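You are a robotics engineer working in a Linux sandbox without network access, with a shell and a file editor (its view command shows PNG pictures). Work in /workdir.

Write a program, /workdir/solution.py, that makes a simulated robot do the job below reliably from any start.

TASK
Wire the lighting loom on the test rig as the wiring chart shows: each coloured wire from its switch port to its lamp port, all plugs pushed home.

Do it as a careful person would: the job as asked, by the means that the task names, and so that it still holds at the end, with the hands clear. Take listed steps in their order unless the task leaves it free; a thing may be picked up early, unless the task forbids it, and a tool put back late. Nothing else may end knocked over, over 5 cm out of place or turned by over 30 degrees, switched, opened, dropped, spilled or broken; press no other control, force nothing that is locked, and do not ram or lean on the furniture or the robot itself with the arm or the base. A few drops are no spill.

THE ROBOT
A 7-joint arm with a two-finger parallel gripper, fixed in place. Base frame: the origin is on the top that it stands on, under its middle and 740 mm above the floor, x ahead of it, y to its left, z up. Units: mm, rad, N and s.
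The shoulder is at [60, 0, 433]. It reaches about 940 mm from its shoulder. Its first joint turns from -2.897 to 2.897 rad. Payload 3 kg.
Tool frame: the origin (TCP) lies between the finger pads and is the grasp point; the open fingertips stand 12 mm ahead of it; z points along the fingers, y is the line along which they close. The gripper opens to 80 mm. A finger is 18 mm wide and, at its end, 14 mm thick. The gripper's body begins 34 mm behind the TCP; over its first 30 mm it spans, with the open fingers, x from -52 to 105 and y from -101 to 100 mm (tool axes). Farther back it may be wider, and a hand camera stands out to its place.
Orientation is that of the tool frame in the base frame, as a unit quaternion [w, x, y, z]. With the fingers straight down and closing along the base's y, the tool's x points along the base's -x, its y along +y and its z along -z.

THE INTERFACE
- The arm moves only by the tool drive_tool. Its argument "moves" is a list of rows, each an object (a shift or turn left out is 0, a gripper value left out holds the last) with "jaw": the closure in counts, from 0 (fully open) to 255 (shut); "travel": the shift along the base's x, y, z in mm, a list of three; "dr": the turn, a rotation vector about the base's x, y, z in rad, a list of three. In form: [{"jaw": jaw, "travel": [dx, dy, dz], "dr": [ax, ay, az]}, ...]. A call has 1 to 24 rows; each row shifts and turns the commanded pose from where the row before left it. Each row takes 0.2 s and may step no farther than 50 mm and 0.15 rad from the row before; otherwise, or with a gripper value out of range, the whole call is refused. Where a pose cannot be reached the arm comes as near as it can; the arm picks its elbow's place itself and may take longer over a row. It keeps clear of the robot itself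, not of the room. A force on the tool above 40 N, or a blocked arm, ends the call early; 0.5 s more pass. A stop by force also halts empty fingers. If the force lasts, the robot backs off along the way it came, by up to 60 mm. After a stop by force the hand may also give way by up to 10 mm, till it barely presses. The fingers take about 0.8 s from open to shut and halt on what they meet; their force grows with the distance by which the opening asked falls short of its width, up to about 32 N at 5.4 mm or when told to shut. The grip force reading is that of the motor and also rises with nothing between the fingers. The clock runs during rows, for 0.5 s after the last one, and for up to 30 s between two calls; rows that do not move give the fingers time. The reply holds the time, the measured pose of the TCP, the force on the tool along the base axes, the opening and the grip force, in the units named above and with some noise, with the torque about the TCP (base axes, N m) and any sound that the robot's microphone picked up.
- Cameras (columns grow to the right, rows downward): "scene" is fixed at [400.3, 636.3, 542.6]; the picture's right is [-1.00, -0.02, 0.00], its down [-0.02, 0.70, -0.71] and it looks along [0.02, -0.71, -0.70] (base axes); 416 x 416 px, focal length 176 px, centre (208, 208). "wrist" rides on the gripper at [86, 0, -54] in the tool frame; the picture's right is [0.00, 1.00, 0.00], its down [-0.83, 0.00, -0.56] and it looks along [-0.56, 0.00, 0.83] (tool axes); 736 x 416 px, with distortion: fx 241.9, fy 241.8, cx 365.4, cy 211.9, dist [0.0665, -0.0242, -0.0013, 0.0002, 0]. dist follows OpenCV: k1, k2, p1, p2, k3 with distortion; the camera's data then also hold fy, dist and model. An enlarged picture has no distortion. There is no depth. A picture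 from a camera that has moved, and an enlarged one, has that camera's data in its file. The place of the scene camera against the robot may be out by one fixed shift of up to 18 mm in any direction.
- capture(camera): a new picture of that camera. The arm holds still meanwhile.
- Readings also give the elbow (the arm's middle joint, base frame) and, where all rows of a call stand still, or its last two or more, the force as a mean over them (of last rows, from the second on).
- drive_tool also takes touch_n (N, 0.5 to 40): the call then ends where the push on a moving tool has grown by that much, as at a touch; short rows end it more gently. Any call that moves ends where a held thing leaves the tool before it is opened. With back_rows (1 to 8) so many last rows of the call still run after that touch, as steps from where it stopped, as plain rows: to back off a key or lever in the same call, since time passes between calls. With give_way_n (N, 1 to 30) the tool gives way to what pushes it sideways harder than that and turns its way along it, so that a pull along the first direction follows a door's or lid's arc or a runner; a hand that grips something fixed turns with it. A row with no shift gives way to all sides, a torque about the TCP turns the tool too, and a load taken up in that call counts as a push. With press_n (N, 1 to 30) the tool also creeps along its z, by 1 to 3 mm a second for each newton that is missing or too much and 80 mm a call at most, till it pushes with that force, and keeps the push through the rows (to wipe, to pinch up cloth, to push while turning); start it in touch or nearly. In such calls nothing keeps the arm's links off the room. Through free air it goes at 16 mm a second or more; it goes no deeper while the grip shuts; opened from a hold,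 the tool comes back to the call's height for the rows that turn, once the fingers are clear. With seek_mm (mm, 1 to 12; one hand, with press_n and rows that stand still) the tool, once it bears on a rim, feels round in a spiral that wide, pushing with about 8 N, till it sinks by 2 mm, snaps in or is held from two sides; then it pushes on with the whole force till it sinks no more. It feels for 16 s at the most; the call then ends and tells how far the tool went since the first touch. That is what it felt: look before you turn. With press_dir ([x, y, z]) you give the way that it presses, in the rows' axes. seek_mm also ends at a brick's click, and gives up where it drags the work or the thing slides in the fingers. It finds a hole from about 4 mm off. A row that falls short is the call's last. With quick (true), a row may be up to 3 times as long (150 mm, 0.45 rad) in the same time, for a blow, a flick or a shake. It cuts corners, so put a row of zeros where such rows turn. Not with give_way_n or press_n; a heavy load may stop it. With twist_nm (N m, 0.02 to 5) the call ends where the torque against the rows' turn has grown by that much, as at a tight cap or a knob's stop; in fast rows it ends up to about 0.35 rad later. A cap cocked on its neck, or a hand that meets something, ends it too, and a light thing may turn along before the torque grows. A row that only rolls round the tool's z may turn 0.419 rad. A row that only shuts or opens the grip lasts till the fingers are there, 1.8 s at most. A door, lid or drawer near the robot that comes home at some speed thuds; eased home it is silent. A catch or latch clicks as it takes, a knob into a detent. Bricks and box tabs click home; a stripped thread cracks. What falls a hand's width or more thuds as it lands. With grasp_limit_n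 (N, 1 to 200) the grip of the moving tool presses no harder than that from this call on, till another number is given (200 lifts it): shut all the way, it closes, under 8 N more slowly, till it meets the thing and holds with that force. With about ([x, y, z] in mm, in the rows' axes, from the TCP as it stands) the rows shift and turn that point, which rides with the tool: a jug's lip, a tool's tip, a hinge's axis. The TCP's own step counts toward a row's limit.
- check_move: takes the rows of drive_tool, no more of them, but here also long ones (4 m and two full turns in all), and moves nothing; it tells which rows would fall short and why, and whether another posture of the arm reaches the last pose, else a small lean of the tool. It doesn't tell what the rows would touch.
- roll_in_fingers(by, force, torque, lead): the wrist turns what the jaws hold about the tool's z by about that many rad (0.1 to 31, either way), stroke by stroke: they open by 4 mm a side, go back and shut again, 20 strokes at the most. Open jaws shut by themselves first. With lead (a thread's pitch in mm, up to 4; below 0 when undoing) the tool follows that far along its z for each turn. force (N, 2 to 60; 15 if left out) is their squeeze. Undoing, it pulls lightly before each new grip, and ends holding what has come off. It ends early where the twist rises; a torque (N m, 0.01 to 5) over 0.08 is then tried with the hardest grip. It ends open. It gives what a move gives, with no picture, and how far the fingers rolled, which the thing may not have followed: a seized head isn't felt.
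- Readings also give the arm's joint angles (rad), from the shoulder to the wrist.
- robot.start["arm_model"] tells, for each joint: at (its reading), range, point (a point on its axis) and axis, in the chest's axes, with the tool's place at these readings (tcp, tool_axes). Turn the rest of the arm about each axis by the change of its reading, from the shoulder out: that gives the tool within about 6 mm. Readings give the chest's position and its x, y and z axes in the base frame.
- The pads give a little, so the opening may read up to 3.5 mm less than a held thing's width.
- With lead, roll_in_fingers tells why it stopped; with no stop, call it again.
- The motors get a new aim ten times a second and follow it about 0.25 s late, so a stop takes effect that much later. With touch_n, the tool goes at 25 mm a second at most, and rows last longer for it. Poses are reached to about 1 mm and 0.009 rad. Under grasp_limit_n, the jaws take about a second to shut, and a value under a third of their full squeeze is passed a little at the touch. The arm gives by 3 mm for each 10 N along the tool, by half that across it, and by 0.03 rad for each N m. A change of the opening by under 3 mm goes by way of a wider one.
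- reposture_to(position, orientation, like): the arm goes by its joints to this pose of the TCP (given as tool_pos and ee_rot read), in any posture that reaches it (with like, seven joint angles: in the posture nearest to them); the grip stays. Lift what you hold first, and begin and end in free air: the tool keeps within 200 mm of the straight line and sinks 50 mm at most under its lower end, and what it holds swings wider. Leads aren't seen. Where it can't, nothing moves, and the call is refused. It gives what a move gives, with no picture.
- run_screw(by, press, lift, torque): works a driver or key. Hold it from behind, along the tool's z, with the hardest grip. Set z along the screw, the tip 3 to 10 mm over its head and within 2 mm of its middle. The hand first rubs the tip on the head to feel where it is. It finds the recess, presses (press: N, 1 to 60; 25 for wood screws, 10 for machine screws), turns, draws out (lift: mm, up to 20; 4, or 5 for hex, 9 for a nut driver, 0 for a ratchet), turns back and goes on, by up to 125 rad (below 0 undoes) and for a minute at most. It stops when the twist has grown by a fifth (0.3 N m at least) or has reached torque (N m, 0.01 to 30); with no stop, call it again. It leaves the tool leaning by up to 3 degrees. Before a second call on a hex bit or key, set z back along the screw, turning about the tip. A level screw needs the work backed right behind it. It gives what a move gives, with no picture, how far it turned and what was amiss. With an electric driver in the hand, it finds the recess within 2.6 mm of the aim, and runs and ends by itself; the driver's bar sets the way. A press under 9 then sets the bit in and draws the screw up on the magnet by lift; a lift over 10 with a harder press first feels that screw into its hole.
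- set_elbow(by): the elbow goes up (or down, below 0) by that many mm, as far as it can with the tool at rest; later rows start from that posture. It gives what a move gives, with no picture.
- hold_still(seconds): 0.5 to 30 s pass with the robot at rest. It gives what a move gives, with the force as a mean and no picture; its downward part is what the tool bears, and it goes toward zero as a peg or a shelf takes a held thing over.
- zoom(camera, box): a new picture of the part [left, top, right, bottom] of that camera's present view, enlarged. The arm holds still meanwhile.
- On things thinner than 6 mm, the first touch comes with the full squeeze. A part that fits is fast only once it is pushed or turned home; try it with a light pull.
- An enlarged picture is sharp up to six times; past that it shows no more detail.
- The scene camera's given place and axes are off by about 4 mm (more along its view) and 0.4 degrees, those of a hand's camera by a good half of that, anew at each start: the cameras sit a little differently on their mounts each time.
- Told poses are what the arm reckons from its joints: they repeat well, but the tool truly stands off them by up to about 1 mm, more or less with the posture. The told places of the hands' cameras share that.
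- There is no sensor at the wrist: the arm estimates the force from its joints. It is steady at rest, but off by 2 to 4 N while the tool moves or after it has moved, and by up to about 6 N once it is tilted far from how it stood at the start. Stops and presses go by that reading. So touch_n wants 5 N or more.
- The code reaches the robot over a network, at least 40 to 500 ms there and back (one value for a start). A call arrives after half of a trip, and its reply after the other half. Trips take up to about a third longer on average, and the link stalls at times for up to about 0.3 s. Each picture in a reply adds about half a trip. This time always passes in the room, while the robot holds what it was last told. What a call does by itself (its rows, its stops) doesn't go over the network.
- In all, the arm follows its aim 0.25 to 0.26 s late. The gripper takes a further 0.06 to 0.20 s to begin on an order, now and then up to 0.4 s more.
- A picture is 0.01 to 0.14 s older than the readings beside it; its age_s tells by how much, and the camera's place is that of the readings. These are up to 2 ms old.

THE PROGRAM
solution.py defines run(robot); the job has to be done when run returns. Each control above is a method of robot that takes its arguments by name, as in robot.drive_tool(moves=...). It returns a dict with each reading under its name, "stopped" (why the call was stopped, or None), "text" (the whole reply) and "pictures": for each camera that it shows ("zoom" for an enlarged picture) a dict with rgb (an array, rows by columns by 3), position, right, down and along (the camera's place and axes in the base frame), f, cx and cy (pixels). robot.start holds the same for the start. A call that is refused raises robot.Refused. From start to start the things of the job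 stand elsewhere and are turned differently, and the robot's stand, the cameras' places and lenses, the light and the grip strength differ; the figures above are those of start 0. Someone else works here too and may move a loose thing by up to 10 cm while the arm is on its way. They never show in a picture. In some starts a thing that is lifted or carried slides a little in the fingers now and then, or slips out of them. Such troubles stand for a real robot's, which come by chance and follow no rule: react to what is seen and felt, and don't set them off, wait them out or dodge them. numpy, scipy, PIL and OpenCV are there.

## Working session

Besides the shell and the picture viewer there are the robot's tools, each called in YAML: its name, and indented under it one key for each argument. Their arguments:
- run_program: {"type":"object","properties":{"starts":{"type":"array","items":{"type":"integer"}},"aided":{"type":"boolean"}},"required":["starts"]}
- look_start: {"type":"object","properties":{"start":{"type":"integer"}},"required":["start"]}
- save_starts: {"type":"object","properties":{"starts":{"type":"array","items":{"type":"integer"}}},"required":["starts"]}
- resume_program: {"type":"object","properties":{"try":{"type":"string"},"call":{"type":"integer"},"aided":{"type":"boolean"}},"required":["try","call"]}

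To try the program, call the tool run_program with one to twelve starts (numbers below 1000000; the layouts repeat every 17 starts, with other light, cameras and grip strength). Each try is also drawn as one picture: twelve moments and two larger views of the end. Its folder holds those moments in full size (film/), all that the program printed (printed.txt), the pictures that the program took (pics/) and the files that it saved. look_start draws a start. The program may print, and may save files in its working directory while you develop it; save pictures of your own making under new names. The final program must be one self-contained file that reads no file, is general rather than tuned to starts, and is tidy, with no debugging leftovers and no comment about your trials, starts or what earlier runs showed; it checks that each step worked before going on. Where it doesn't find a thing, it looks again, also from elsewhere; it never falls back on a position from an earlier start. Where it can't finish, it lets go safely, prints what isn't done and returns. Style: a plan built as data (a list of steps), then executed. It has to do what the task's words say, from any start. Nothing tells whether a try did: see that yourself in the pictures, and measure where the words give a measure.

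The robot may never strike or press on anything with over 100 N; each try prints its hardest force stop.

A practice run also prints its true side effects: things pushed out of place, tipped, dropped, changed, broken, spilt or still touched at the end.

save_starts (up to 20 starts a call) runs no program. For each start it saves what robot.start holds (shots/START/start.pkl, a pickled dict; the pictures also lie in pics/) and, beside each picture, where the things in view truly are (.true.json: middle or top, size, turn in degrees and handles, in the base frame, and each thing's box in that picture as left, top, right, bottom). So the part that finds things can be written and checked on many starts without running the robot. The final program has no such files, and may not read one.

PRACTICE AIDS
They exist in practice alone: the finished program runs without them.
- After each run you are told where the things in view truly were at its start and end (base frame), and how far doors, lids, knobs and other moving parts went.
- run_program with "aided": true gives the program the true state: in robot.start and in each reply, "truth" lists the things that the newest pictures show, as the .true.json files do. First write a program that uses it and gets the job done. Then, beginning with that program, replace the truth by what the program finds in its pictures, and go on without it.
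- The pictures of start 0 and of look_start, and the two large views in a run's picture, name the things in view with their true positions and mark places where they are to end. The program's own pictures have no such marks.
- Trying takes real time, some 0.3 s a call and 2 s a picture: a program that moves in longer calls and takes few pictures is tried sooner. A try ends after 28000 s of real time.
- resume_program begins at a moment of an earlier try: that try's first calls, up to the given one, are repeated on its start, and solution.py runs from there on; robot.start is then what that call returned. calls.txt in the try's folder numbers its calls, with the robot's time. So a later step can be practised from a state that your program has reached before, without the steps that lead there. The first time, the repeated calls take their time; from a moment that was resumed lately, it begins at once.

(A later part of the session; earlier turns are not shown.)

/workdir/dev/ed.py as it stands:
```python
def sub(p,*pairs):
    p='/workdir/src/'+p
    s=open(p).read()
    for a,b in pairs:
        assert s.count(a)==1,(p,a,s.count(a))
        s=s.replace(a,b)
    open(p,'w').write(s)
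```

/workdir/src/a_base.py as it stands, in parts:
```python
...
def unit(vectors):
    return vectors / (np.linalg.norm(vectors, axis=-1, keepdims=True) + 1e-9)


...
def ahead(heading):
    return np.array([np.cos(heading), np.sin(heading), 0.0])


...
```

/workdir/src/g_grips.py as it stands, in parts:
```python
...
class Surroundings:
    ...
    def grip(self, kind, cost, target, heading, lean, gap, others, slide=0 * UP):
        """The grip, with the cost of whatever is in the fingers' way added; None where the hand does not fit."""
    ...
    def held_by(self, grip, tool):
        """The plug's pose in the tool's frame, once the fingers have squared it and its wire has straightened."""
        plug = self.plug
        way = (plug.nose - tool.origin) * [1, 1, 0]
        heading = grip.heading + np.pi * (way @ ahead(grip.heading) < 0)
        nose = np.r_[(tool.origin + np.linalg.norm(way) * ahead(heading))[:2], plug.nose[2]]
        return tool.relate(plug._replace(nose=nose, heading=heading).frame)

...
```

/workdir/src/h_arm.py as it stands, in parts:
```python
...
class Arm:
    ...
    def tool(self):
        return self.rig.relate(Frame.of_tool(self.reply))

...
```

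```bash
cd /workdir; cat src/j_work.py
```

```text
# ---------------------------------------------------------------- the steps

TRAVEL_Z = 80.0             # with the TCP this high the fingertips pass over the plugged wires
BENCH = (-BENCH_DEPTH, -520), (0, 520)
HELD_VIEW = lattice([-22, 30], [-42, 42], [10])


class Fitter:
    """Does the steps, and keeps what is known of the chart, the loose plugs and the filled ports."""

    def __init__(self, robot):
        self.arm = Arm(robot)
        self.chart = {}
        self.loose = {colour: [] for colour in COLOURS}
        self.filled = set()
        self.tried = {port: [] for port in PORTS}
        self.colour = None      # of the plug in hand
        self.held = None        # its pose in the tool's frame

    def open_ports(self, colour):
        return [port for port in self.chart[colour] if port not in self.filled]

    def rise(self):
        if self.arm.aim.origin[2] < TRAVEL_Z - 3:
            self.arm.move(at_height(self.arm.aim, TRAVEL_Z), step=15)

    def look_from(self, pose):
        self.rise()
        self.arm.keep_posture()
        self.arm.move(shifted(pose, [0, -1.2 * max(self.arm.overreach(pose), 0), 0]), gap=80, rest=2)
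        return self.arm.look()

    # Getting ready

    def overviews(self):
        """Pictures that may show the rig: those at hand, then new ones from high up round the robot."""
        arm = self.arm
        yield View(arm.robot.start["pictures"]["scene"])
        yield arm.view(arm.robot.start, "wrist")
        x, y, _ = arm.tool.origin
        for bearing in (*np.arange(np.arctan2(y, x), -1.9, -0.5), *np.arange(-1.5, 1.9, 0.5)):
            yield self.look_from(hand_pose(*450 * ahead(bearing)[:2], 430, bearing - 0.8))
            yield View(arm.robot.capture(camera="scene")["pictures"]["scene"])

    def find_rig(self):
        arm = self.arm
        arm.rig = Frame.level(0, 0, 0)
        arm.move(at_height(arm.aim, 430))
        for view in self.overviews():
            likeness, guess = spot_rig(view)
            if likeness > 0.65:
                arm.rig = guess
                arm.move(hand_pose(-200, -70, 430))
                likeness, correction = spot_rig(self.look_from(hand_pose(-200, -70, 300, lean=0.15)))
                log("rig", likeness)  #dbg
                if likeness > 0.7:
                    arm.rig = arm.rig.carry(correction)
                    return
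                arm.rig = Frame.level(0, 0, 0)
                arm.move(at_height(arm.aim, 430))
        raise Trouble("the rig was not found")

    def measure_rig(self):
        """Finds the rig's exact place and the camera's on the hand, from the ports seen at many angles."""
        arm = self.arm
        first = [hand_pose(-130, 0, 130, lean=0.35)]
        second = [hand_pose(-70, 0, 110, lean=0.55), hand_pose(-110, -230, 130, lean=0.25),
                  hand_pose(-100, -60, 120, 0.6, 0.35), hand_pose(-45, 0, 120, lean=-0.05),
                  hand_pose(-100, 60, 120, -0.6, 0.35), hand_pose(-110, 220, 120, lean=0.35)]
        for poses, reach, tolerance in ((first, 18, 7.0), (second, 10, 0.5)):
            views = [self.look_from(pose) for pose in poses]
            sightings = [(view, pixels) for view in views if len(pixels := find_ports(view, reach)) > 3]
            if len(sightings) <= len(poses) / 2:
                raise Trouble("too few ports were seen")
            correction, mount, error = fit_ports(sightings, free_mount=len(poses) > 1)
            log("calib", correction.origin, mount.origin, error, [len(s[1]) for s in sightings])  #dbg
            if error > tolerance:
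                raise Trouble("the ports do not lie as expected")
            arm.rig, arm.mount = arm.rig.carry(correction), arm.mount.carry(mount)

    def locate_rig(self):
        self.find_rig()
        self.arm.swing_to(READY)
        self.measure_rig()

    def read_chart(self):
        arm = self.arm
        arm.move(READY)
        for y, z, lean in ((-80, 350, 0.45), (-100, 330, 0.6), (-60, 330, 0.6), (-95, 360, 0.4)):
            arm.swing_to(hand_pose(-210, y, z, lean=lean))
            arm.move(arm.aim, gap=80, rest=2)
            self.chart = parse_chart(arm.look_closely(on_chart([110, -260], [90, 335]))) or {}
            if self.chart:
                return arm.swing_to(READY)
        raise Trouble("the chart could not be read")

    def survey(self, *colours):
        """Looks over the bench for the loose plugs, and again from elsewhere if some are missing."""
        routes = [((-120, -240), (-170, -110), (-120, 20), (-170, 150), (-120, 280)),
                  ((-40, 360), (-230, 240), (-40, 110), (-230, -20), (-40, -150), (-60, -290))]
        missing = list(colours or COLOURS)
        for route in routes:
            views = [self.look_from(hand_pose(x, y, 190, lean=-0.25)) for x, y in route]
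            for colour in list(missing):
                found = find_plugs(views, colour, *BENCH, len(self.open_ports(colour)))
                log("survey", *map(show, found))  #dbg
                if found or route is routes[0]:
                    self.loose[colour] = found
                if len(found) == len(self.open_ports(colour)):
                    missing.remove(colour)
            if not missing:
                return

    # Fetching a plug

    def plug_for(self, colour, port):
        """Of a wire's loose plugs, the one on the port's side."""
        if not self.loose[colour]:
            self.survey(colour)
        if not self.loose[colour]:
            raise Trouble(f"no loose {colour} plug was found")
        side = 2 * PORTS[port] - sum(PORTS[end] for end in self.chart[colour])
        return max(self.loose[colour], key=lambda plug: side * plug.nose[1])

    def grips_on(self, plug, port, beads, views):
        twins = [other.settled() for other in self.loose[plug.colour] if other is not plug]
        wiring = [[end for end in ends if end in self.filled] for ends in self.chart.values()]
        return Surroundings(plug.settled(), port, twins, beads, views, wiring, self.arm).grips()

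    def inspect(self, colour, port):
        """Looks from three sides at the plug for the port; gives the grips on it, and on its twin if that is close."""
        for _ in range(4):
            middle = self.plug_for(colour, port).at(-15)
            centre = hand_pose(min(middle[0] + 45, -32), max(middle[1], -235), 105, lean=-0.15)
            centre.origin[1] -= max(self.arm.overreach(centre) + 65, 0)
            views = [self.look_from(shifted(centre, shift)) for shift in ([0, -60, 0], [-65, 0, 0], [0, 60, 0])]
            corners = np.maximum(middle[:2] - 130, BENCH[0]), middle + 130
            self.loose[colour] = find_plugs(views, colour, *corners, len(self.open_ports(colour)))
            log("inspect", *map(show, self.loose[colour]))  #dbg
            if self.loose[colour] and np.linalg.norm((seen := self.plug_for(colour, port).at(-15)) - middle) < 40:
                beads = find_beads(views, np.minimum(self.plug_for(colour, port).at(-35), [-80, np.inf, 0]))
                return [grip for plug in self.loose[colour] if np.linalg.norm(plug.at(-15) - seen) < 28
                        for grip in self.grips_on(plug, port, beads, views)]
        raise Trouble(f"the {colour} plug could not be seen from close by")

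    def choose_grip(self, grips, port):
        """The cheapest grip in reach; grips like those tried for this port already count as dearer."""
        def cost(grip):
            return grip.cost + sum(1.5 + 3 * (np.linalg.norm(grip.pose.origin - place) < 13)
                                   for kind, place in self.tried[port] if kind == grip.kind)

        refused = set()
        for grip in sorted(grips, key=cost):
            alike = (round(grip.lean, 1), round(grip.heading, 1), *np.round(grip.pose.origin[:2] / 12))
            entry = grip.over if grip.entry is None else shifted(grip.over, grip.entry)
            way = at_height(entry, TRAVEL_Z), entry, grip.pose, shifted(grip.pose, [0, -10, 0])
            if alike not in refused and self.arm.reaches(*way):
                self.tried[port].append((grip.kind, grip.pose.origin))
                log("grip", grip.kind, "cost %.1f" % grip.cost, grip.around.plug.frame.to_local(grip.pose.origin), "skew %.2f lean %.2f" % (abs(wrap(grip.heading - grip.around.plug.heading)), grip.lean), grip.gap, grip.entry, "refused", len(refused), "SLIDE" * int(grip.slide.any()))  #dbg
                return grip
            refused.add(alike)
        raise Trouble("the plug is out of reach")

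    def hover(self, grip):
        """Brings the fingers just over the plug, brushing raised wires aside."""
        arm = self.arm
        entry = grip.over if grip.entry is None else shifted(grip.over, grip.entry)
        arm.go(at_height(entry, TRAVEL_Z), gap=grip.gap if grip.entry is None else 1, rest=2)
        arm.go(entry, step=10, rest=2)
        if grip.entry is not None:
            past, gap = grip.around.spreading(grip)
            arm.go(past, step=6)
            arm.set_gap(gap, SOFT_GRIP)
            arm.go(grip.over, step=6, gap=grip.gap, rest=2)

    def look_again(self, grip):
        """By how much the grip has to shift to have the plug midway between the fingers."""
        plug, side = grip.around.plug, grip.pose.axes[:, 1]
        along = plug.frame.to_local(grip.pose.origin + grip.slide)[0]
        (seen,), likeness = fit_plugs([self.arm.look()], [plug])
        slip, turned = (seen.at(along) - plug.at(along)) @ side, abs(wrap(seen.heading - plug.heading))
        if likeness < 0.7 or abs(slip) > 1.5 or turned > 0.15: log("  recheck", likeness, slip, turned)  #dbg
        if UNSEEN < likeness < 0.3 or likeness > 0.6 and (abs(slip) > 12 or turned > 0.35):
            raise Trouble(f"the {plug.colour} plug has moved")
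        return side * slip * (likeness > 0.6)

    def take(self, grip):
        """Grips and lifts a little; tells whether the plug is held well enough to be pushed home."""
        arm = self.arm
        self.hover(grip)
        correction = 0 * UP if grip.kind == "wire" else self.look_again(grip)
        if grip.kind == "wire": arm.look()  #dbg
        if np.linalg.norm(correction) > 1:
            arm.go(shifted(grip.over, correction), step=4)
        pose = shifted(grip.pose, correction)
        arm.move(pose, step=1.2, touch_n=6)
        short = arm.tool.origin[2] - pose.origin[2]
        log("  down", arm.tool.origin - pose.origin, arm.force)  #dbg
        if short > GRIP_HEIGHTS[grip.kind].short:
            raise Trouble("a finger came down on something")
        if short > 1.6:
            arm.move(shifted(pose, (short + 0.5) * UP))
        if grip.slide.any():
            arm.move(shifted(arm.aim, grip.slide), step=3, touch_n=7)
            arm.look()  #dbg
        arm.shut(0.4 if grip.kind == "wire" else 0)
        log("  shut", arm.opening, arm.tool.origin - pose.origin, arm.force)  #dbg
        if arm.opening < 0.9:
            raise Trouble(f"the fingers missed the {grip.around.plug.colour} plug")
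        self.held = grip.around.held_by(grip, arm.tool)
        arm.go(*grip.around.way_out(grip, correction + grip.slide), step=7, swing=0.1)
        return grip.kind == "leaning" and 9.3 < arm.opening < 11.2

    def lay_down(self, pose):
        arm = self.arm
        arm.move(at_height(pose, max(arm.aim.origin[2], pose.origin[2] + 16)), shifted(pose, 12 * UP), step=10, rest=2)
        arm.move(pose, step=2, touch_n=7)
        arm.set_gap(max(arm.opening + 8, 14))
        self.loose[self.colour].append(Plug(self.colour, arm.tool.carry(self.held).origin, 0.0, 0.0))
        log("  LAID", show(self.loose[self.colour][-1]))  #dbg
        self.held = None
        self.rise()

    def fetch(self, colour, port):
        """Gets the plug into the fingers, first moving it to a free place if it lies in a crowd."""
        self.colour = colour
        for _ in range(4):
            grip = self.choose_grip(self.inspect(colour, port), port)
            ready = self.take(grip)
            self.loose[colour] = [plug for plug in self.loose[colour]
                                  if np.linalg.norm((plug.nose - grip.around.plug.nose)[:2]) > 1]
            if ready:
                return
            self.lay_down(grip.around.free_place(grip, self.held))
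        raise Trouble(f"no good grip was had on the {colour} plug")

    # Plugging it in

    def go_over(self, port, held, standoff):
        """Goes over the place before a port; gives the hand's pose with the plug home.

        The hand rolls about the pin where the port is very far from the robot or very near.
        """
        arm = self.arm
        self.rise()
        for roll in np.arange(0, 0.46, 0.05) if PORTS[port] > 0 else np.arange(0, -0.41, -0.1):
            home = Frame(port_place(port), turn([roll, 0, 0])).carry(held.inverse())
            front, beyond = shifted(home, [-standoff, -8, -3]), shifted(home, [6, -4, 0])
            if arm.overreach(beyond) < -12 + 15 * roll and arm.reaches(at_height(front, TRAVEL_Z), front, beyond):
                above = at_height(shifted(home, [-standoff, 0, 0]), TRAVEL_Z)
                if arm.arrives(above, step=18) and (PORTS[port] > -220 or arm.reaches(front, beyond)):
                    if roll: log("  roll", roll, np.array(arm.reply["joint angles"]))  #dbg
                    return home
        raise Trouble(f"{port} is out of reach")

    def push(self, home):
        """Pushes the plug in, feeling for the hole if the pin meets its rim; tells whether it snapped home."""
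        arm = self.arm
        snaps = arm.heard["snap"]
        arm.move(shifted(home, [5.5, 0, 0]), step=2, touch_n=22)
        if arm.heard["snap"] == snaps and arm.opening > 8:
            log("  no snap", arm.tool.origin - home.origin, arm.force)  #dbg
            if arm.tool.origin[0] < home.origin[0] - 6:
                arm.move(shifted(arm.tool, [-2, 0, 0]), step=3)
                arm.feel_for_hole()
            else:
                arm.move(shifted(arm.tool, [0.5, 0, 0]))
                arm.move(shifted(home, [11, 0, 0]), step=2, touch_n=22)
        log("  pushed", arm.heard["snap"] > snaps, arm.tool.origin - home.origin, arm.force, arm.opening)  #dbg
        return arm.heard["snap"] > snaps

    def leave_plugged(self, port):
        arm = self.arm
        arm.move(shifted(arm.tool, [0.5, 0, 0]))
        arm.set_gap(19)
        self.held = None
        self.filled.add(port)
        arm.move(shifted(arm.aim, -34 * arm.aim.axes[:, 2]), step=12)

    def shake_off(self):
        """Draws the held plug back and dips its pin, so that a wire that lies across it slides off."""
        arm = self.arm
        log("  SHAKE")  #dbg
        x, y, _ = arm.aim.origin
        back = shifted(arm.aim, [-70 - x, 0, 0])
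        level = hand_pose(-135, np.clip(y, -210, 130), TRAVEL_Z, lean=LEAN)
        dipped = hand_pose(-150, level.origin[1], TRAVEL_Z - 5, lean=-0.7)
        arm.go(back, step=8)
        arm.move(at_height(back, TRAVEL_Z), level, dipped, shifted(dipped, [-50, 0, 0]), step=18)
        arm.move(shifted(level, [-65, 0, 10]), step=18)

    def connect(self, colour, port):
        arm = self.arm
        log("=====", colour, port, arm.reply["t"], np.array(arm.reply["joint angles"]))  #dbg
        self.fetch(colour, port)
        for last_try in (False, True):
            home = self.go_over(port, self.held, 42)
            arm.go(shifted(home, [-42, 0, -2]), step=10, rest=2)
            if not 9 < arm.opening < 11.5:
                raise Trouble(f"the {colour} plug has slipped")
            if port_is_open(arm.look_closely(arm.tool.to_world(HELD_VIEW)), port) or last_try:
                arm.go(shifted(home, [-PIN - 7, 0, 0]), step=8, rest=1)
                if self.push(home):
                    return self.leave_plugged(port)
            if not last_try:
                self.shake_off()
        raise Trouble("the plug did not snap home")

    # Finishing

    def reseat(self, port, short):
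        """Grips a plug that stands in its port anew and pushes it as far in as it goes."""
        arm = self.arm
        log("  RESEAT", port, short)  #dbg
        held = hand_pose(-22, 0, 8, lean=0.35).inverse()
        arm.keep_posture()
        home = self.go_over(port, held, 12 + short)
        start = shifted(home, [-short, 0, 0])
        arm.set_gap(20)
        arm.go(start, step=5, touch_n=12)
        arm.shut()
        if arm.opening < 8:
            self.filled.remove(port)
            raise Trouble(f"there is no plug in {port}")
        arm.move(shifted(home, [8, 0, 0]), step=2, touch_n=22)
        log("  reseated", arm.tool.origin - home.origin, arm.force, arm.opening)  #dbg
        self.leave_plugged(port)

    def check_ports(self):
        """Looks at all the ports, forgets those that are empty and reseats plugs that may have come loose."""
        stations = np.arange(-240, 300, 96)
        views = [self.look_from(hand_pose(-50, y, 120, lean=-0.1)) for y in stations]
        pops, standing = self.arm.heard.pop("pop", 0), []
        for colour, ports in self.chart.items():
            for port in self.filled.intersection(ports):
                nearest = [views[k] for k in np.argsort(np.abs(stations - PORTS[port]))[:2]]
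                (plug,), likeness = fit_plugs(nearest, [Plug(colour, port_place(port), 0.0, 0.0)])
                log("check", port, likeness, plug.at(-28) - port_place(port) + [28, 0, 0], [round(float(port_scores(v, port_place(port), 3).max()), 2) for v in nearest])  #dbg
                if likeness < 0.5 and any(find_port(view, port_place(port), 3) is not None for view in nearest):
                    self.filled.remove(port)
                    pops -= 1
                else:
                    standing.append((colour, port, np.clip(-28 - plug.at(-28)[0], 0, PIN), likeness))
        doubtful = [entry for entry in standing if entry[2] > 3 or UNSEEN < entry[3] < 0.35]
        for colour, port, short, likeness in standing if pops > 0 else doubtful:
            attempt(self, f"reseat the {colour} plug in {port}", Fitter.reseat, port, short * (likeness > 0.6))

    def let_go(self):
        """Lays down whatever is held, and lifts the hand clear."""
        arm = self.arm
        if self.held is not None and arm.opening > 0.9:
            x, y, _ = arm.tool.origin
            arm.move(shifted(arm.aim, [min(-75 - x, 0), 0, 0]), step=8)
            self.lay_down(hand_pose(min(x, -100), np.clip(y, -270, 170), 18, lean=0.25))
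        self.held = None
        if arm.opening < 12:
            arm.set_gap(arm.opening + 8)
        self.rise()

    def park(self):
        self.let_go()
        self.arm.keep_posture()
        self.arm.go(READY, gap=80)


def attempt(fitter, title, action, *arguments):
    """Does the action; if it goes wrong, says why and frees the hand. Tells whether it worked."""
    try:
        action(fitter, *arguments)
        return True
    except (Trouble, fitter.arm.robot.Refused) as trouble:
        log("TROUBLE", title, trouble)  #dbg
        print(f"Could not {title}: {trouble}.")
        fitter.let_go()
        return False
```

```bash
cd /workdir; cat src/e_plugs.py; cat build.sh; cat dev/ed.py; cat dev/sm.py; cat dev/lg.sh; cat dev/gt.py; cat dev/vw.py
```

```text
# ---------------------------------------------------------------- plugs and wires

UNSEEN = -1.0
PIN = 13.0
PLUG_RADIUS = 5.5
WIRE_RADIUS = 1.8
# The coloured part as a stack of cylinders (rear, front, radius), measured from the base of the pin.
PLUG_PROFILE = [(-24.8, 0, 5.5), (-27.5, -24, 4.9), (-30, -27, 4.2), (-32, -29, 3.6), (-38, -31, 2.7),
                (-46, -37, WIRE_RADIUS)]


class Plug(namedtuple("Plug", "colour nose heading pitch")):
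    """A plug's pose: the base of its pin, and where the pin points."""

    @property
    def frame(self):
        return Frame(self.nose, turn(UP * self.heading) @ turn([0, -self.pitch, 0]))

    def at(self, along):
        return self.nose + np.multiply.outer(along, self.frame.axes[:, 0])

    def moved(self, change):
        """The plug shifted (ahead, aside, up) and turned (heading, pitch) about the middle of its body."""
        middle = self.at(-15) + turn(UP * self.heading) @ change[:3]
        turned = Plug(self.colour, middle, wrap(self.heading + change[3]), self.pitch + change[4])
        return turned._replace(nose=turned.at(15))

    def settled(self):
        """The plug set flat on the bench if it was seen nearly so."""
        flat = abs(self.pitch) < 0.09 and self.at(-15)[2] < PLUG_RADIUS + 3
        return self._replace(nose=np.r_[self.nose[:2], PLUG_RADIUS], pitch=0.0) if flat else self

    def outline_distance(self, eye, rays):
        """By how much each ray passes outside the plug's outline, in mm."""
        eye, rays = self.frame.to_local(eye), rays @ self.frame.axes
        across = np.hypot(rays[:, 1], rays[:, 2]) + 1e-6
        nearest = eye - rays * (rays[:, 1:] @ eye[1:] / across ** 2)[:, None]
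        offset = np.hypot(nearest[:, 1], nearest[:, 2])
        distances = []
        for rear, front, radius in PLUG_PROFILE:
            slant = np.abs(rays[:, 0]) * np.sqrt(np.maximum(radius ** 2 - offset ** 2, 0))
            beyond = np.maximum(nearest[:, 0] - front, rear - nearest[:, 0]) * across - slant
            distances.append(np.maximum(offset - radius, beyond))
        return np.min(distances, 0)


def seen_on_bench(view, points):
    """Which points the picture shows against the bench, not against the rig or the robot's stand."""
    eye = view.camera.origin
    slope = (points - eye) / np.maximum(eye[2] - points[..., 2:], 1)
    ground = eye + slope * eye[2]
    plate = view.base.to_local(eye + slope * (eye[2] - 85))
    stand = (np.abs(plate[..., :2] - [-20, 50]) < 182).all(-1)
    stand |= np.linalg.norm(ground - view.base.origin, axis=-1) < 135
    return view.shows(points) & (ground[..., 0] < -2) & ~stand


def colour_at(views, colour, points):
    """How surely the points have the colour, by all the pictures that show them."""
    seen, known = 0.03, 0.1
    for view in views:
        share, trust = evidence(view, colour, view.project(points))
        shown = seen_on_bench(view, points)
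        seen, known = seen + share * shown, known + np.maximum(trust, share) * shown
    return (seen / known).astype(np.float32)


def plug_pattern(heading, cell):
    """Weights that add up to about 1 over a plug with its wire, and to about 0 over anything else."""
    reach = np.arange(-28, 29) * cell
    grid = lattice(reach, reach)
    along, across = grid @ ahead(heading)[:2] - 15, np.abs(grid @ aside(heading)[:2])
    body = (along < -1) & (along > -26)
    parts = [
        (0.7, body & (across < 4.8)),
        (0.3, (along < -30) & (along > -54) & (across < 1.6)),
        (-0.5, body & (across > 8) & (across < 11)),
        (-0.3, (along < -35) & (along > -50) & (across > 4.5) & (across < 8)),
        (-0.3, (along > 4) & (along < 10) & (across < 6)),
        (-0.15, (along > 4) & (along < 24) & (across < 2)),
    ]
    return sum(weight * part / part.sum() for weight, part in parts).astype(np.float32)


def spot_plugs(views, colour, low, high, level, cell=1.5):
    """Rough poses of what looks like a plug at that height in a rectangle, likeliest first."""
    points = lattice(np.arange(low[0], high[0], cell), np.arange(low[1], high[1], cell), [level])[:, :, 0]
    shares = colour_at(views, colour, points)
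    headings = np.arange(-np.pi, np.pi, np.pi / 24)
    scores = np.array([cv2.filter2D(shares, -1, plug_pattern(h, cell), borderType=cv2.BORDER_CONSTANT)
                       for h in headings])
    best, plugs = scores.max(0), []
    while best.max() > 0.42 and len(plugs) < 4:
        i, j = np.unravel_index(best.argmax(), best.shape)
        heading = headings[scores[:, i, j].argmax()]
        plugs.append(Plug(colour, points[i, j] + 15 * ahead(heading), heading, 0.0))
        local = plugs[-1].frame.to_local(points)
        best[(np.abs(local[..., 0] + 20) < 35) & (np.abs(local[..., 1]) < 9)] = 0
    return plugs


def outline_samples(view, plug, step=0.7):
    """Rays round the plug, with how surely each shows its colour and how far each can tell."""
    sight = unit(plug.at(-15) - view.camera.origin)
    side = unit(np.cross(plug.frame.axes[:, 0], sight))
    lengthwise = np.cross(sight, side)
    half = 23 * plug.frame.axes[:, 0] @ lengthwise + 9
    grid = lattice(np.arange(-half, half, step), np.arange(-10, 10.1, step)).reshape(-1, 2)
    points = plug.at(-19) + grid @ [lengthwise, side]
    points = points[(points - plug.at(-44)) @ lengthwise > 0]
    points = points[view.shows(points) if plug.colour in HUES else seen_on_bench(view, points)]
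    if len(points) == 0:
        return np.zeros((0, 3)), np.zeros(0), np.zeros(0)
    return (unit(points - view.camera.origin), *evidence(view, plug.colour, view.project(points)))


def fit_plugs(views, plugs):
    """The poses whose outlines together best match the pictures, and their overlap (0 to 1, or UNSEEN)."""
    def moved(x):
        return [plug.moved(change * [1, 1, 1, 0.05, 0.05]) for plug, change in zip(plugs, x[1:].reshape(-1, 5))]

    def drawn(x):
        distance = np.min([np.concatenate([plug.outline_distance(eye, rays) for eye, rays, *_ in samples])
                           for plug in moved(x)], 0)
        return 0.5 - 0.5 * np.tanh((distance - 0.2 - 0.6 * np.tanh(x[0])) / (2 * blur))

    for blur in (1.0, 0.4):
        samples = [(view.camera.origin, *outline_samples(view, plug)) for view in views for plug in plugs]
        shares, trust = (np.concatenate([s[k] for s in samples]) for k in (2, 3))
        if trust.sum() < 500:
            return plugs, UNSEEN
        fit = least_squares(lambda x: np.r_[(drawn(x) - shares) * trust, 0.3 * x], np.zeros(1 + 5 * len(plugs)),
                            max_nfev=15, ftol=1e-3)
        model, plugs = drawn(fit.x), moved(fit.x)
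    return plugs, np.minimum(model, shares) @ trust / (np.maximum(model, shares) @ trust + 1)


def find_plugs(views, colour, low, high, wanted):
    """Up to so many loose plugs of the colour within a rectangle, likeliest first."""
    found = []
    for level in (PLUG_RADIUS, 15, 25, 35):
        guesses = spot_plugs(views, colour, low, high, level)
        fits = [fit_plugs(views, [guess]) for guess in guesses]
        if len(guesses) > 1 and np.linalg.norm(guesses[0].at(-15) - guesses[1].at(-15)) < 20 and fits[0][1] < 0.8:
            fits.append(fit_plugs(views, guesses[:2]))
        for plugs, overlap in sorted(fits, key=lambda fit: -fit[1]):
            for plug in plugs:
                new = all(np.linalg.norm(plug.at(-20) - other.at(-20)) > 9 for other in found)
                in_port = plug.nose[0] > -10 and plug.nose[2] > PORT_Z - 10
                if overlap > 0.62 and 1.5 < plug.at(-15)[2] < 60 and new and not in_port:
                    found.append(plug)
        if len(found) >= wanted:
            break
    return found[:wanted]


def girth(views, point, course):
    """The greatest width with which a stretch of wire shows; more than a wire's where a second one runs along it."""
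    widths = [0.0]
    for view in views:
        side = unit(np.cross(course, point - view.camera.origin))
        patch = point + lattice(np.arange(-16, 17, 2), np.arange(-7.5, 7.6, 0.5)) @ [course, side]
        rows = patch[seen_on_bench(view, patch).all(1)]
        if len(rows) > 6:
            widths.append(0.5 * sample(view.cover, view.project(rows)).sum(1).mean())
    return max(widths)


class Beads(namedtuple("Beads", "points radii colours")):
    """Wires and plugs as strings of balls."""

    def only(self, chosen):
        return Beads(*(field[chosen] for field in self))

    def with_plugs(self, plugs):
        alongs, radii = np.array([10, 5, -4, -9, -14, -19, -23, -29]), [3.0] * 2 + [PLUG_RADIUS] * 5 + [4.0]
        return Beads(*map(np.concatenate, zip(self, *((plug.at(alongs), radii, ["plug"] * 8) for plug in plugs))))


def find_beads(views, middle, reach=85.0, cell=1.5):
    """The balls round a place that fit inside one colour in all the pictures, and heaps that hide the bench."""
    span = np.arange(-reach, reach, cell)
    points = lattice(middle[0] + span[span < -middle[0] - 2], middle[1] + span, np.arange(WIRE_RADIUS, 50, cell))
    pixels = [view.project(points) for view in views]
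    sizes = np.array([view.camera.to_local(points)[..., 2] / view.focal[0] for view in views])
    shown = np.array([view.shows(points) for view in views])
    on_bench = np.array([seen_on_bench(view, points) for view in views])
    covered = np.all([sample(ndimage.grey_closing(sum(colour_maps(view).values()), 5), place[:, :, 0], 1.0) > 0.4
                      for view, place in zip(views, pixels)], 0)
    heaps = points[:, :, 0][ndimage.distance_transform_edt(covered & (on_bench[..., 0].sum(0) > 1), cell) > 4]
    heaps[:, 2] = PLUG_RADIUS
    parts = [(heaps, np.full(len(heaps), 4.0), np.full(len(heaps), "heap"))]
    for colour in COLOURS:
        usable = shown if colour in HUES else on_bench
        depths = sizes * [sample(cv2.GaussianBlur(cv2.distanceTransform(
            np.uint8(colour_maps(view)[colour] > 0.5), cv2.DIST_L2, 5), (0, 0), 0.7), place)
            for view, place in zip(views, pixels)]
        room = np.where(usable, depths, 9).min(0) * (usable.sum(0) > 1)
        core = (room > 0.8) & (room > 0.85 * ndimage.maximum_filter(room, (5, 5, 9)))
        half_hidden = (usable * depths)[..., 0].max(0) * covered * (ndimage.maximum_filter(room.max(2), 9) < 0.8)
        core[..., 0] |= (half_hidden > 1.5) & (half_hidden < 3)
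        radii = np.where(room[core] > 3.4, np.minimum(room[core], PLUG_RADIUS), WIRE_RADIUS)
        _, cells, counts = np.unique(np.round(points[core] / [3, 3, 6]), axis=0, return_inverse=True, return_counts=True)
        *middles, radii = (np.bincount(cells.ravel(), values) / counts for values in (*points[core].T, radii))
        parts.append((np.column_stack(middles), radii, np.full(len(radii), colour)))
    return Beads(*map(np.concatenate, zip(*parts)))


#!/bin/bash
cd /workdir
if [ "$1" = final ]; then cat src/[a-y]_*.py | grep -v '#dbg$' > solution.py; else cat src/[a-y]_*.py dev/dbg.py $1 > solution.py; fi
python3 -c "import ast;ast.parse(open('solution.py').read())"; wc -l solution.py
def sub(p,*pairs):
    p='/workdir/src/'+p
    s=open(p).read()
    for a,b in pairs:
        assert s.count(a)==1,(p,a,s.count(a))
        s=s.replace(a,b)
    open(p,'w').write(s)
import sys,re,glob
run=int(sys.argv[1])
for d in sorted(glob.glob('/workdir/runs/%03d_start*'%run),key=lambda d:int(d.split('start')[1])):
    if len(sys.argv)>2 and d.split('start')[1] not in sys.argv[2:]: continue
    out=[]; last=''
    for l in open(d+'/log.txt'):
        n=l[1:l.index(']')]; w=l.split()
        if '=====' in l:
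            name=w[2][:3]+(w[4] if w[3]=='SWITCH' else 'L')
            if not out or out[-1][0]!=name: out.append([name])
        elif not out: continue
        elif w[1]=='inspect': last=n+':'+'/'.join('%s,%s,%s'%m for m in re.findall(r'\((-?\d+),(-?\d+),\S+ h(-?\d+)',l))
        elif w[1]=='grip': out[-1].append('%s %s%d%s'%(last,w[2][0].upper(),float(w[4]),'~'*('SLIDE' in l)))
        elif 'TROUBLE' in l: out[-1].append('!'+w[-1][:5])
        elif w[1]=='survey': out[-1].append('srv')
        else:
            for k in (' pop','FORCE','SHAKE','thud','RESEAT','no snap'):
                if k in l: out[-1].append(k.strip().upper())
    print('#',d.split('start')[1],' '.join(b[0] if len(b)==2 else '['+' '.join(b)+']' for b in out))
#!/bin/bash
# brief log: only what is unusual
python3 - "$@" <<'P'
import sys,re,glob,os
run=int(sys.argv[1]); MAX=int(os.environ.get('N',45))
for d in sorted(glob.glob('/workdir/runs/%03d_start*'%run),key=lambda d:int(d.split('start')[1])):
    if len(sys.argv)>2 and d.split('start')[1] not in sys.argv[2:]: continue
    L=[re.sub(r'\[ ','[',re.sub(r' +',' ',l.rstrip()))[:150] for l in open(d+'/log.txt')]
    blocks=[[]]; checks=[]; out=[]
    for l in L:
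        if '] check ' in l:
            checks.append(l); continue
        if '=====' in l: blocks.append([])
        blocks[-1].append(l)
    print('#####',d.split('/')[-1],' '.join(b[0].split()[2][:3] for b in blocks[1:]),'|',' '.join(f'{k}:{n}' for k in('TROUBLE','LAID','SHAKE','STRAI','SHORT','FORCE',' pop','thud','RESEAT') if (n:=sum(k in l for l in L))))
    for l in blocks[0]:
        if re.search('TROUBLE|!|STRAI',l) or ('survey' in l and l.count('(')!=2): out.append(l)
    for b in blocks[1:]:
        odd=[l for l in b if re.search(os.environ.get('P',r'TROUBLE|SHAKE|SHORT|RESEAT|survey|FORCE| pop|thud|left the'),l)]
        if odd:
            for l in b:
                if not re.search(r'! \w+ snap|soft|down \[|pushed True',l): out.append(re.sub(r'plug the .* wire into .*: ','',l).replace(' refused 0','').replace('skew 0.00 ',''))
    for l in out[:MAX]: print(l)
    ov=[float(re.search(r'(-?[\d.]+) \[',l[6:])[1]) for l in checks]; dx=[float(l.split('[')[2].split()[0]) for l in checks]
    if checks: print('checks',len(checks),'overlap min',min(ov),'dx',min(dx),max(dx))
    for l,o,x in zip(checks,ov,dx):
        if o<0.5 or x<-2: print(l)
P
from order import *
def test(run,n,colour,ysel,filled=(),top=3):
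    f=fitter(int(run.split(':')[1])); V=[loadv(run,k) for k in (n-2,n-1,n)]
    mid=V[1].tool.origin+[20,0,0]
    P=find_plugs(V,colour,mid-150,mid+150,2); p=min(P,key=lambda p:abs(p.nose[1]-ysel))
    t=time.time(); c=np.minimum(p.at(-35),[-80,999,999]); B=find_beads(V,c); t1=time.time()
    S=Surroundings(p.settled(),CH[colour][1],[o.settled() for o in P if o is not p],B,V,[[q for q in w if any(q.endswith(x) for x in filled)] for w in CH.values()],f.arm); G=sorted(S.grips(),key=lambda g:g.cost)
    print(run,n,show(p),len(G),'time %.1f %.1f'%(t1-t,time.time()-t1))
    im=drawbeads(S.beads,c); px=lambda q:(int((q[1]-c[1]+85)*4),int((q[0]-c[0]+85)*4))
    for q in S.wire_path(): cv2.circle(im,px(q),3,(0,255,255),-1)
    seen=set()
    for g in G:
        if (g.kind,g.slide.any()) in seen or len(seen)>2: continue
        seen.add((g.kind,g.slide.any())); h=S.held_by(g,g.pose); fp=S.free_place(g,h); e=fp.carry(h)
        print('   ',g.kind+'~'*int(g.slide.any()),'%.1f'%g.cost,g.pose.origin,'h%.2f l%.2f'%(g.heading,g.lean),g.gap,g.entry,'->',e.origin,e.axes[:2,0])
        if len(seen)==1:
            for sg in (1,-1): cv2.polylines(im,[np.array([px(g.pose.origin+a*ahead(g.heading)+sg*b*aside(g.heading)) for a,b in((9,g.gap/2),(9,g.gap/2+14),(-9,g.gap/2+14),(-9,g.gap/2))])],True,(255,0,255),2)
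            if g.kind!='leaning': cv2.line(im,px(e.origin),px(e.to_world([-36,0,0])),(0,255,255),3)
    return [cv2.resize(x,(390,390),interpolation=cv2.INTER_AREA) for x in(topview(V[1],c),im)]
if __name__=='__main__':
    ims=[]
    for a in sys.argv[1:]:
        r,n,c,y,*fl=a.split(','); ims+=test(r,int(n),c,float(y),fl)
    sheet(ims,4,'/tmp/a.png',['']*len(ims))
from lib import *
ims=[];lab=[]
W=int(os.environ.get('W',520))
for a in sys.argv[1:]:
    r,ns=a.split('=')
    for n in ns.split(','):
        im=loadv(r,int(n)).rgb.astype(np.uint8); s=min(W/im.shape[1],W*0.566/im.shape[0])
        ims.append(cv2.resize(im,None,fx=s,fy=s,interpolation=cv2.INTER_AREA)); lab.append(f'{r}={n}')
sheet(ims,1560//W,'/tmp/a.png',lab)
```

```bash
cd /workdir/dev; python3 - <<'P'
from ed import sub
sub('g_grips.py',("""        heading = grip.heading + np.pi * (way @ ahead(grip.heading) < 0)
        nose = np.r_[(tool.origin + np.linalg.norm(way) * ahead(heading))[:2], plug.nose[2]]
""","""        pointing = unit(way) if grip.kind == "wire" else ahead(plug.heading)
        heading = grip.heading + np.pi * (pointing @ ahead(grip.heading) < 0)
        nose = np.r_[(tool.origin + way @ pointing * ahead(heading))[:2], plug.nose[2]]
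"""))
P
cd ..; ./build.sh; cat dev/dbg.py; free -m; df -h /workdir | tail -1
```

```text
1560 solution.py


import pickle as _pk
np.set_printoptions(precision=1, suppress=True, linewidth=200)
_N = [0]
def log(*a):
    with open('log.txt', 'a') as f: print(f'[{_N[0]}]', *[round(float(x), 2) if isinstance(x, (float, np.floating)) else x for x in a], file=f)
def show(p): return '%s(%.0f,%.0f,%.1f h%.0f p%.2f)' % (p.colour[:3], p.nose[0], p.nose[1], p.at(-15)[2], np.degrees(p.heading), p.pitch)
def keep(v, name):
    _N[0] += 1
    d = {k: (x.origin, x.axes) if isinstance(x, Frame) else x for k, x in vars(v).items()}
    d['rgb'] = cv2.imencode('.png', v.rgb.astype(np.uint8), [cv2.IMWRITE_PNG_COMPRESSION, 1])[1]
    _pk.dump(d, open('v%03d.pk' % _N[0], 'wb'))
def brief(s):
    import re
    s = re.sub(r'stopped in row (\d+): the force on the tool changed.*', r'TOUCH\1', str(s))
    return re.sub(r'stopped in row (\d+): the force on the tool passed its limit at (\d+).*', r'FORCE\1 \2N', s)
_print = print
def print(*a, **k):
    if k or not str(a[0]).startswith('Could not'): _print(*a, **k)
               total        used        free      shared  buff/cache   available
Mem:            3984         358        3643          13         214        3626
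Swap:              0           0           0
/dev/vda        252G  8.0G   74G  10% /
```

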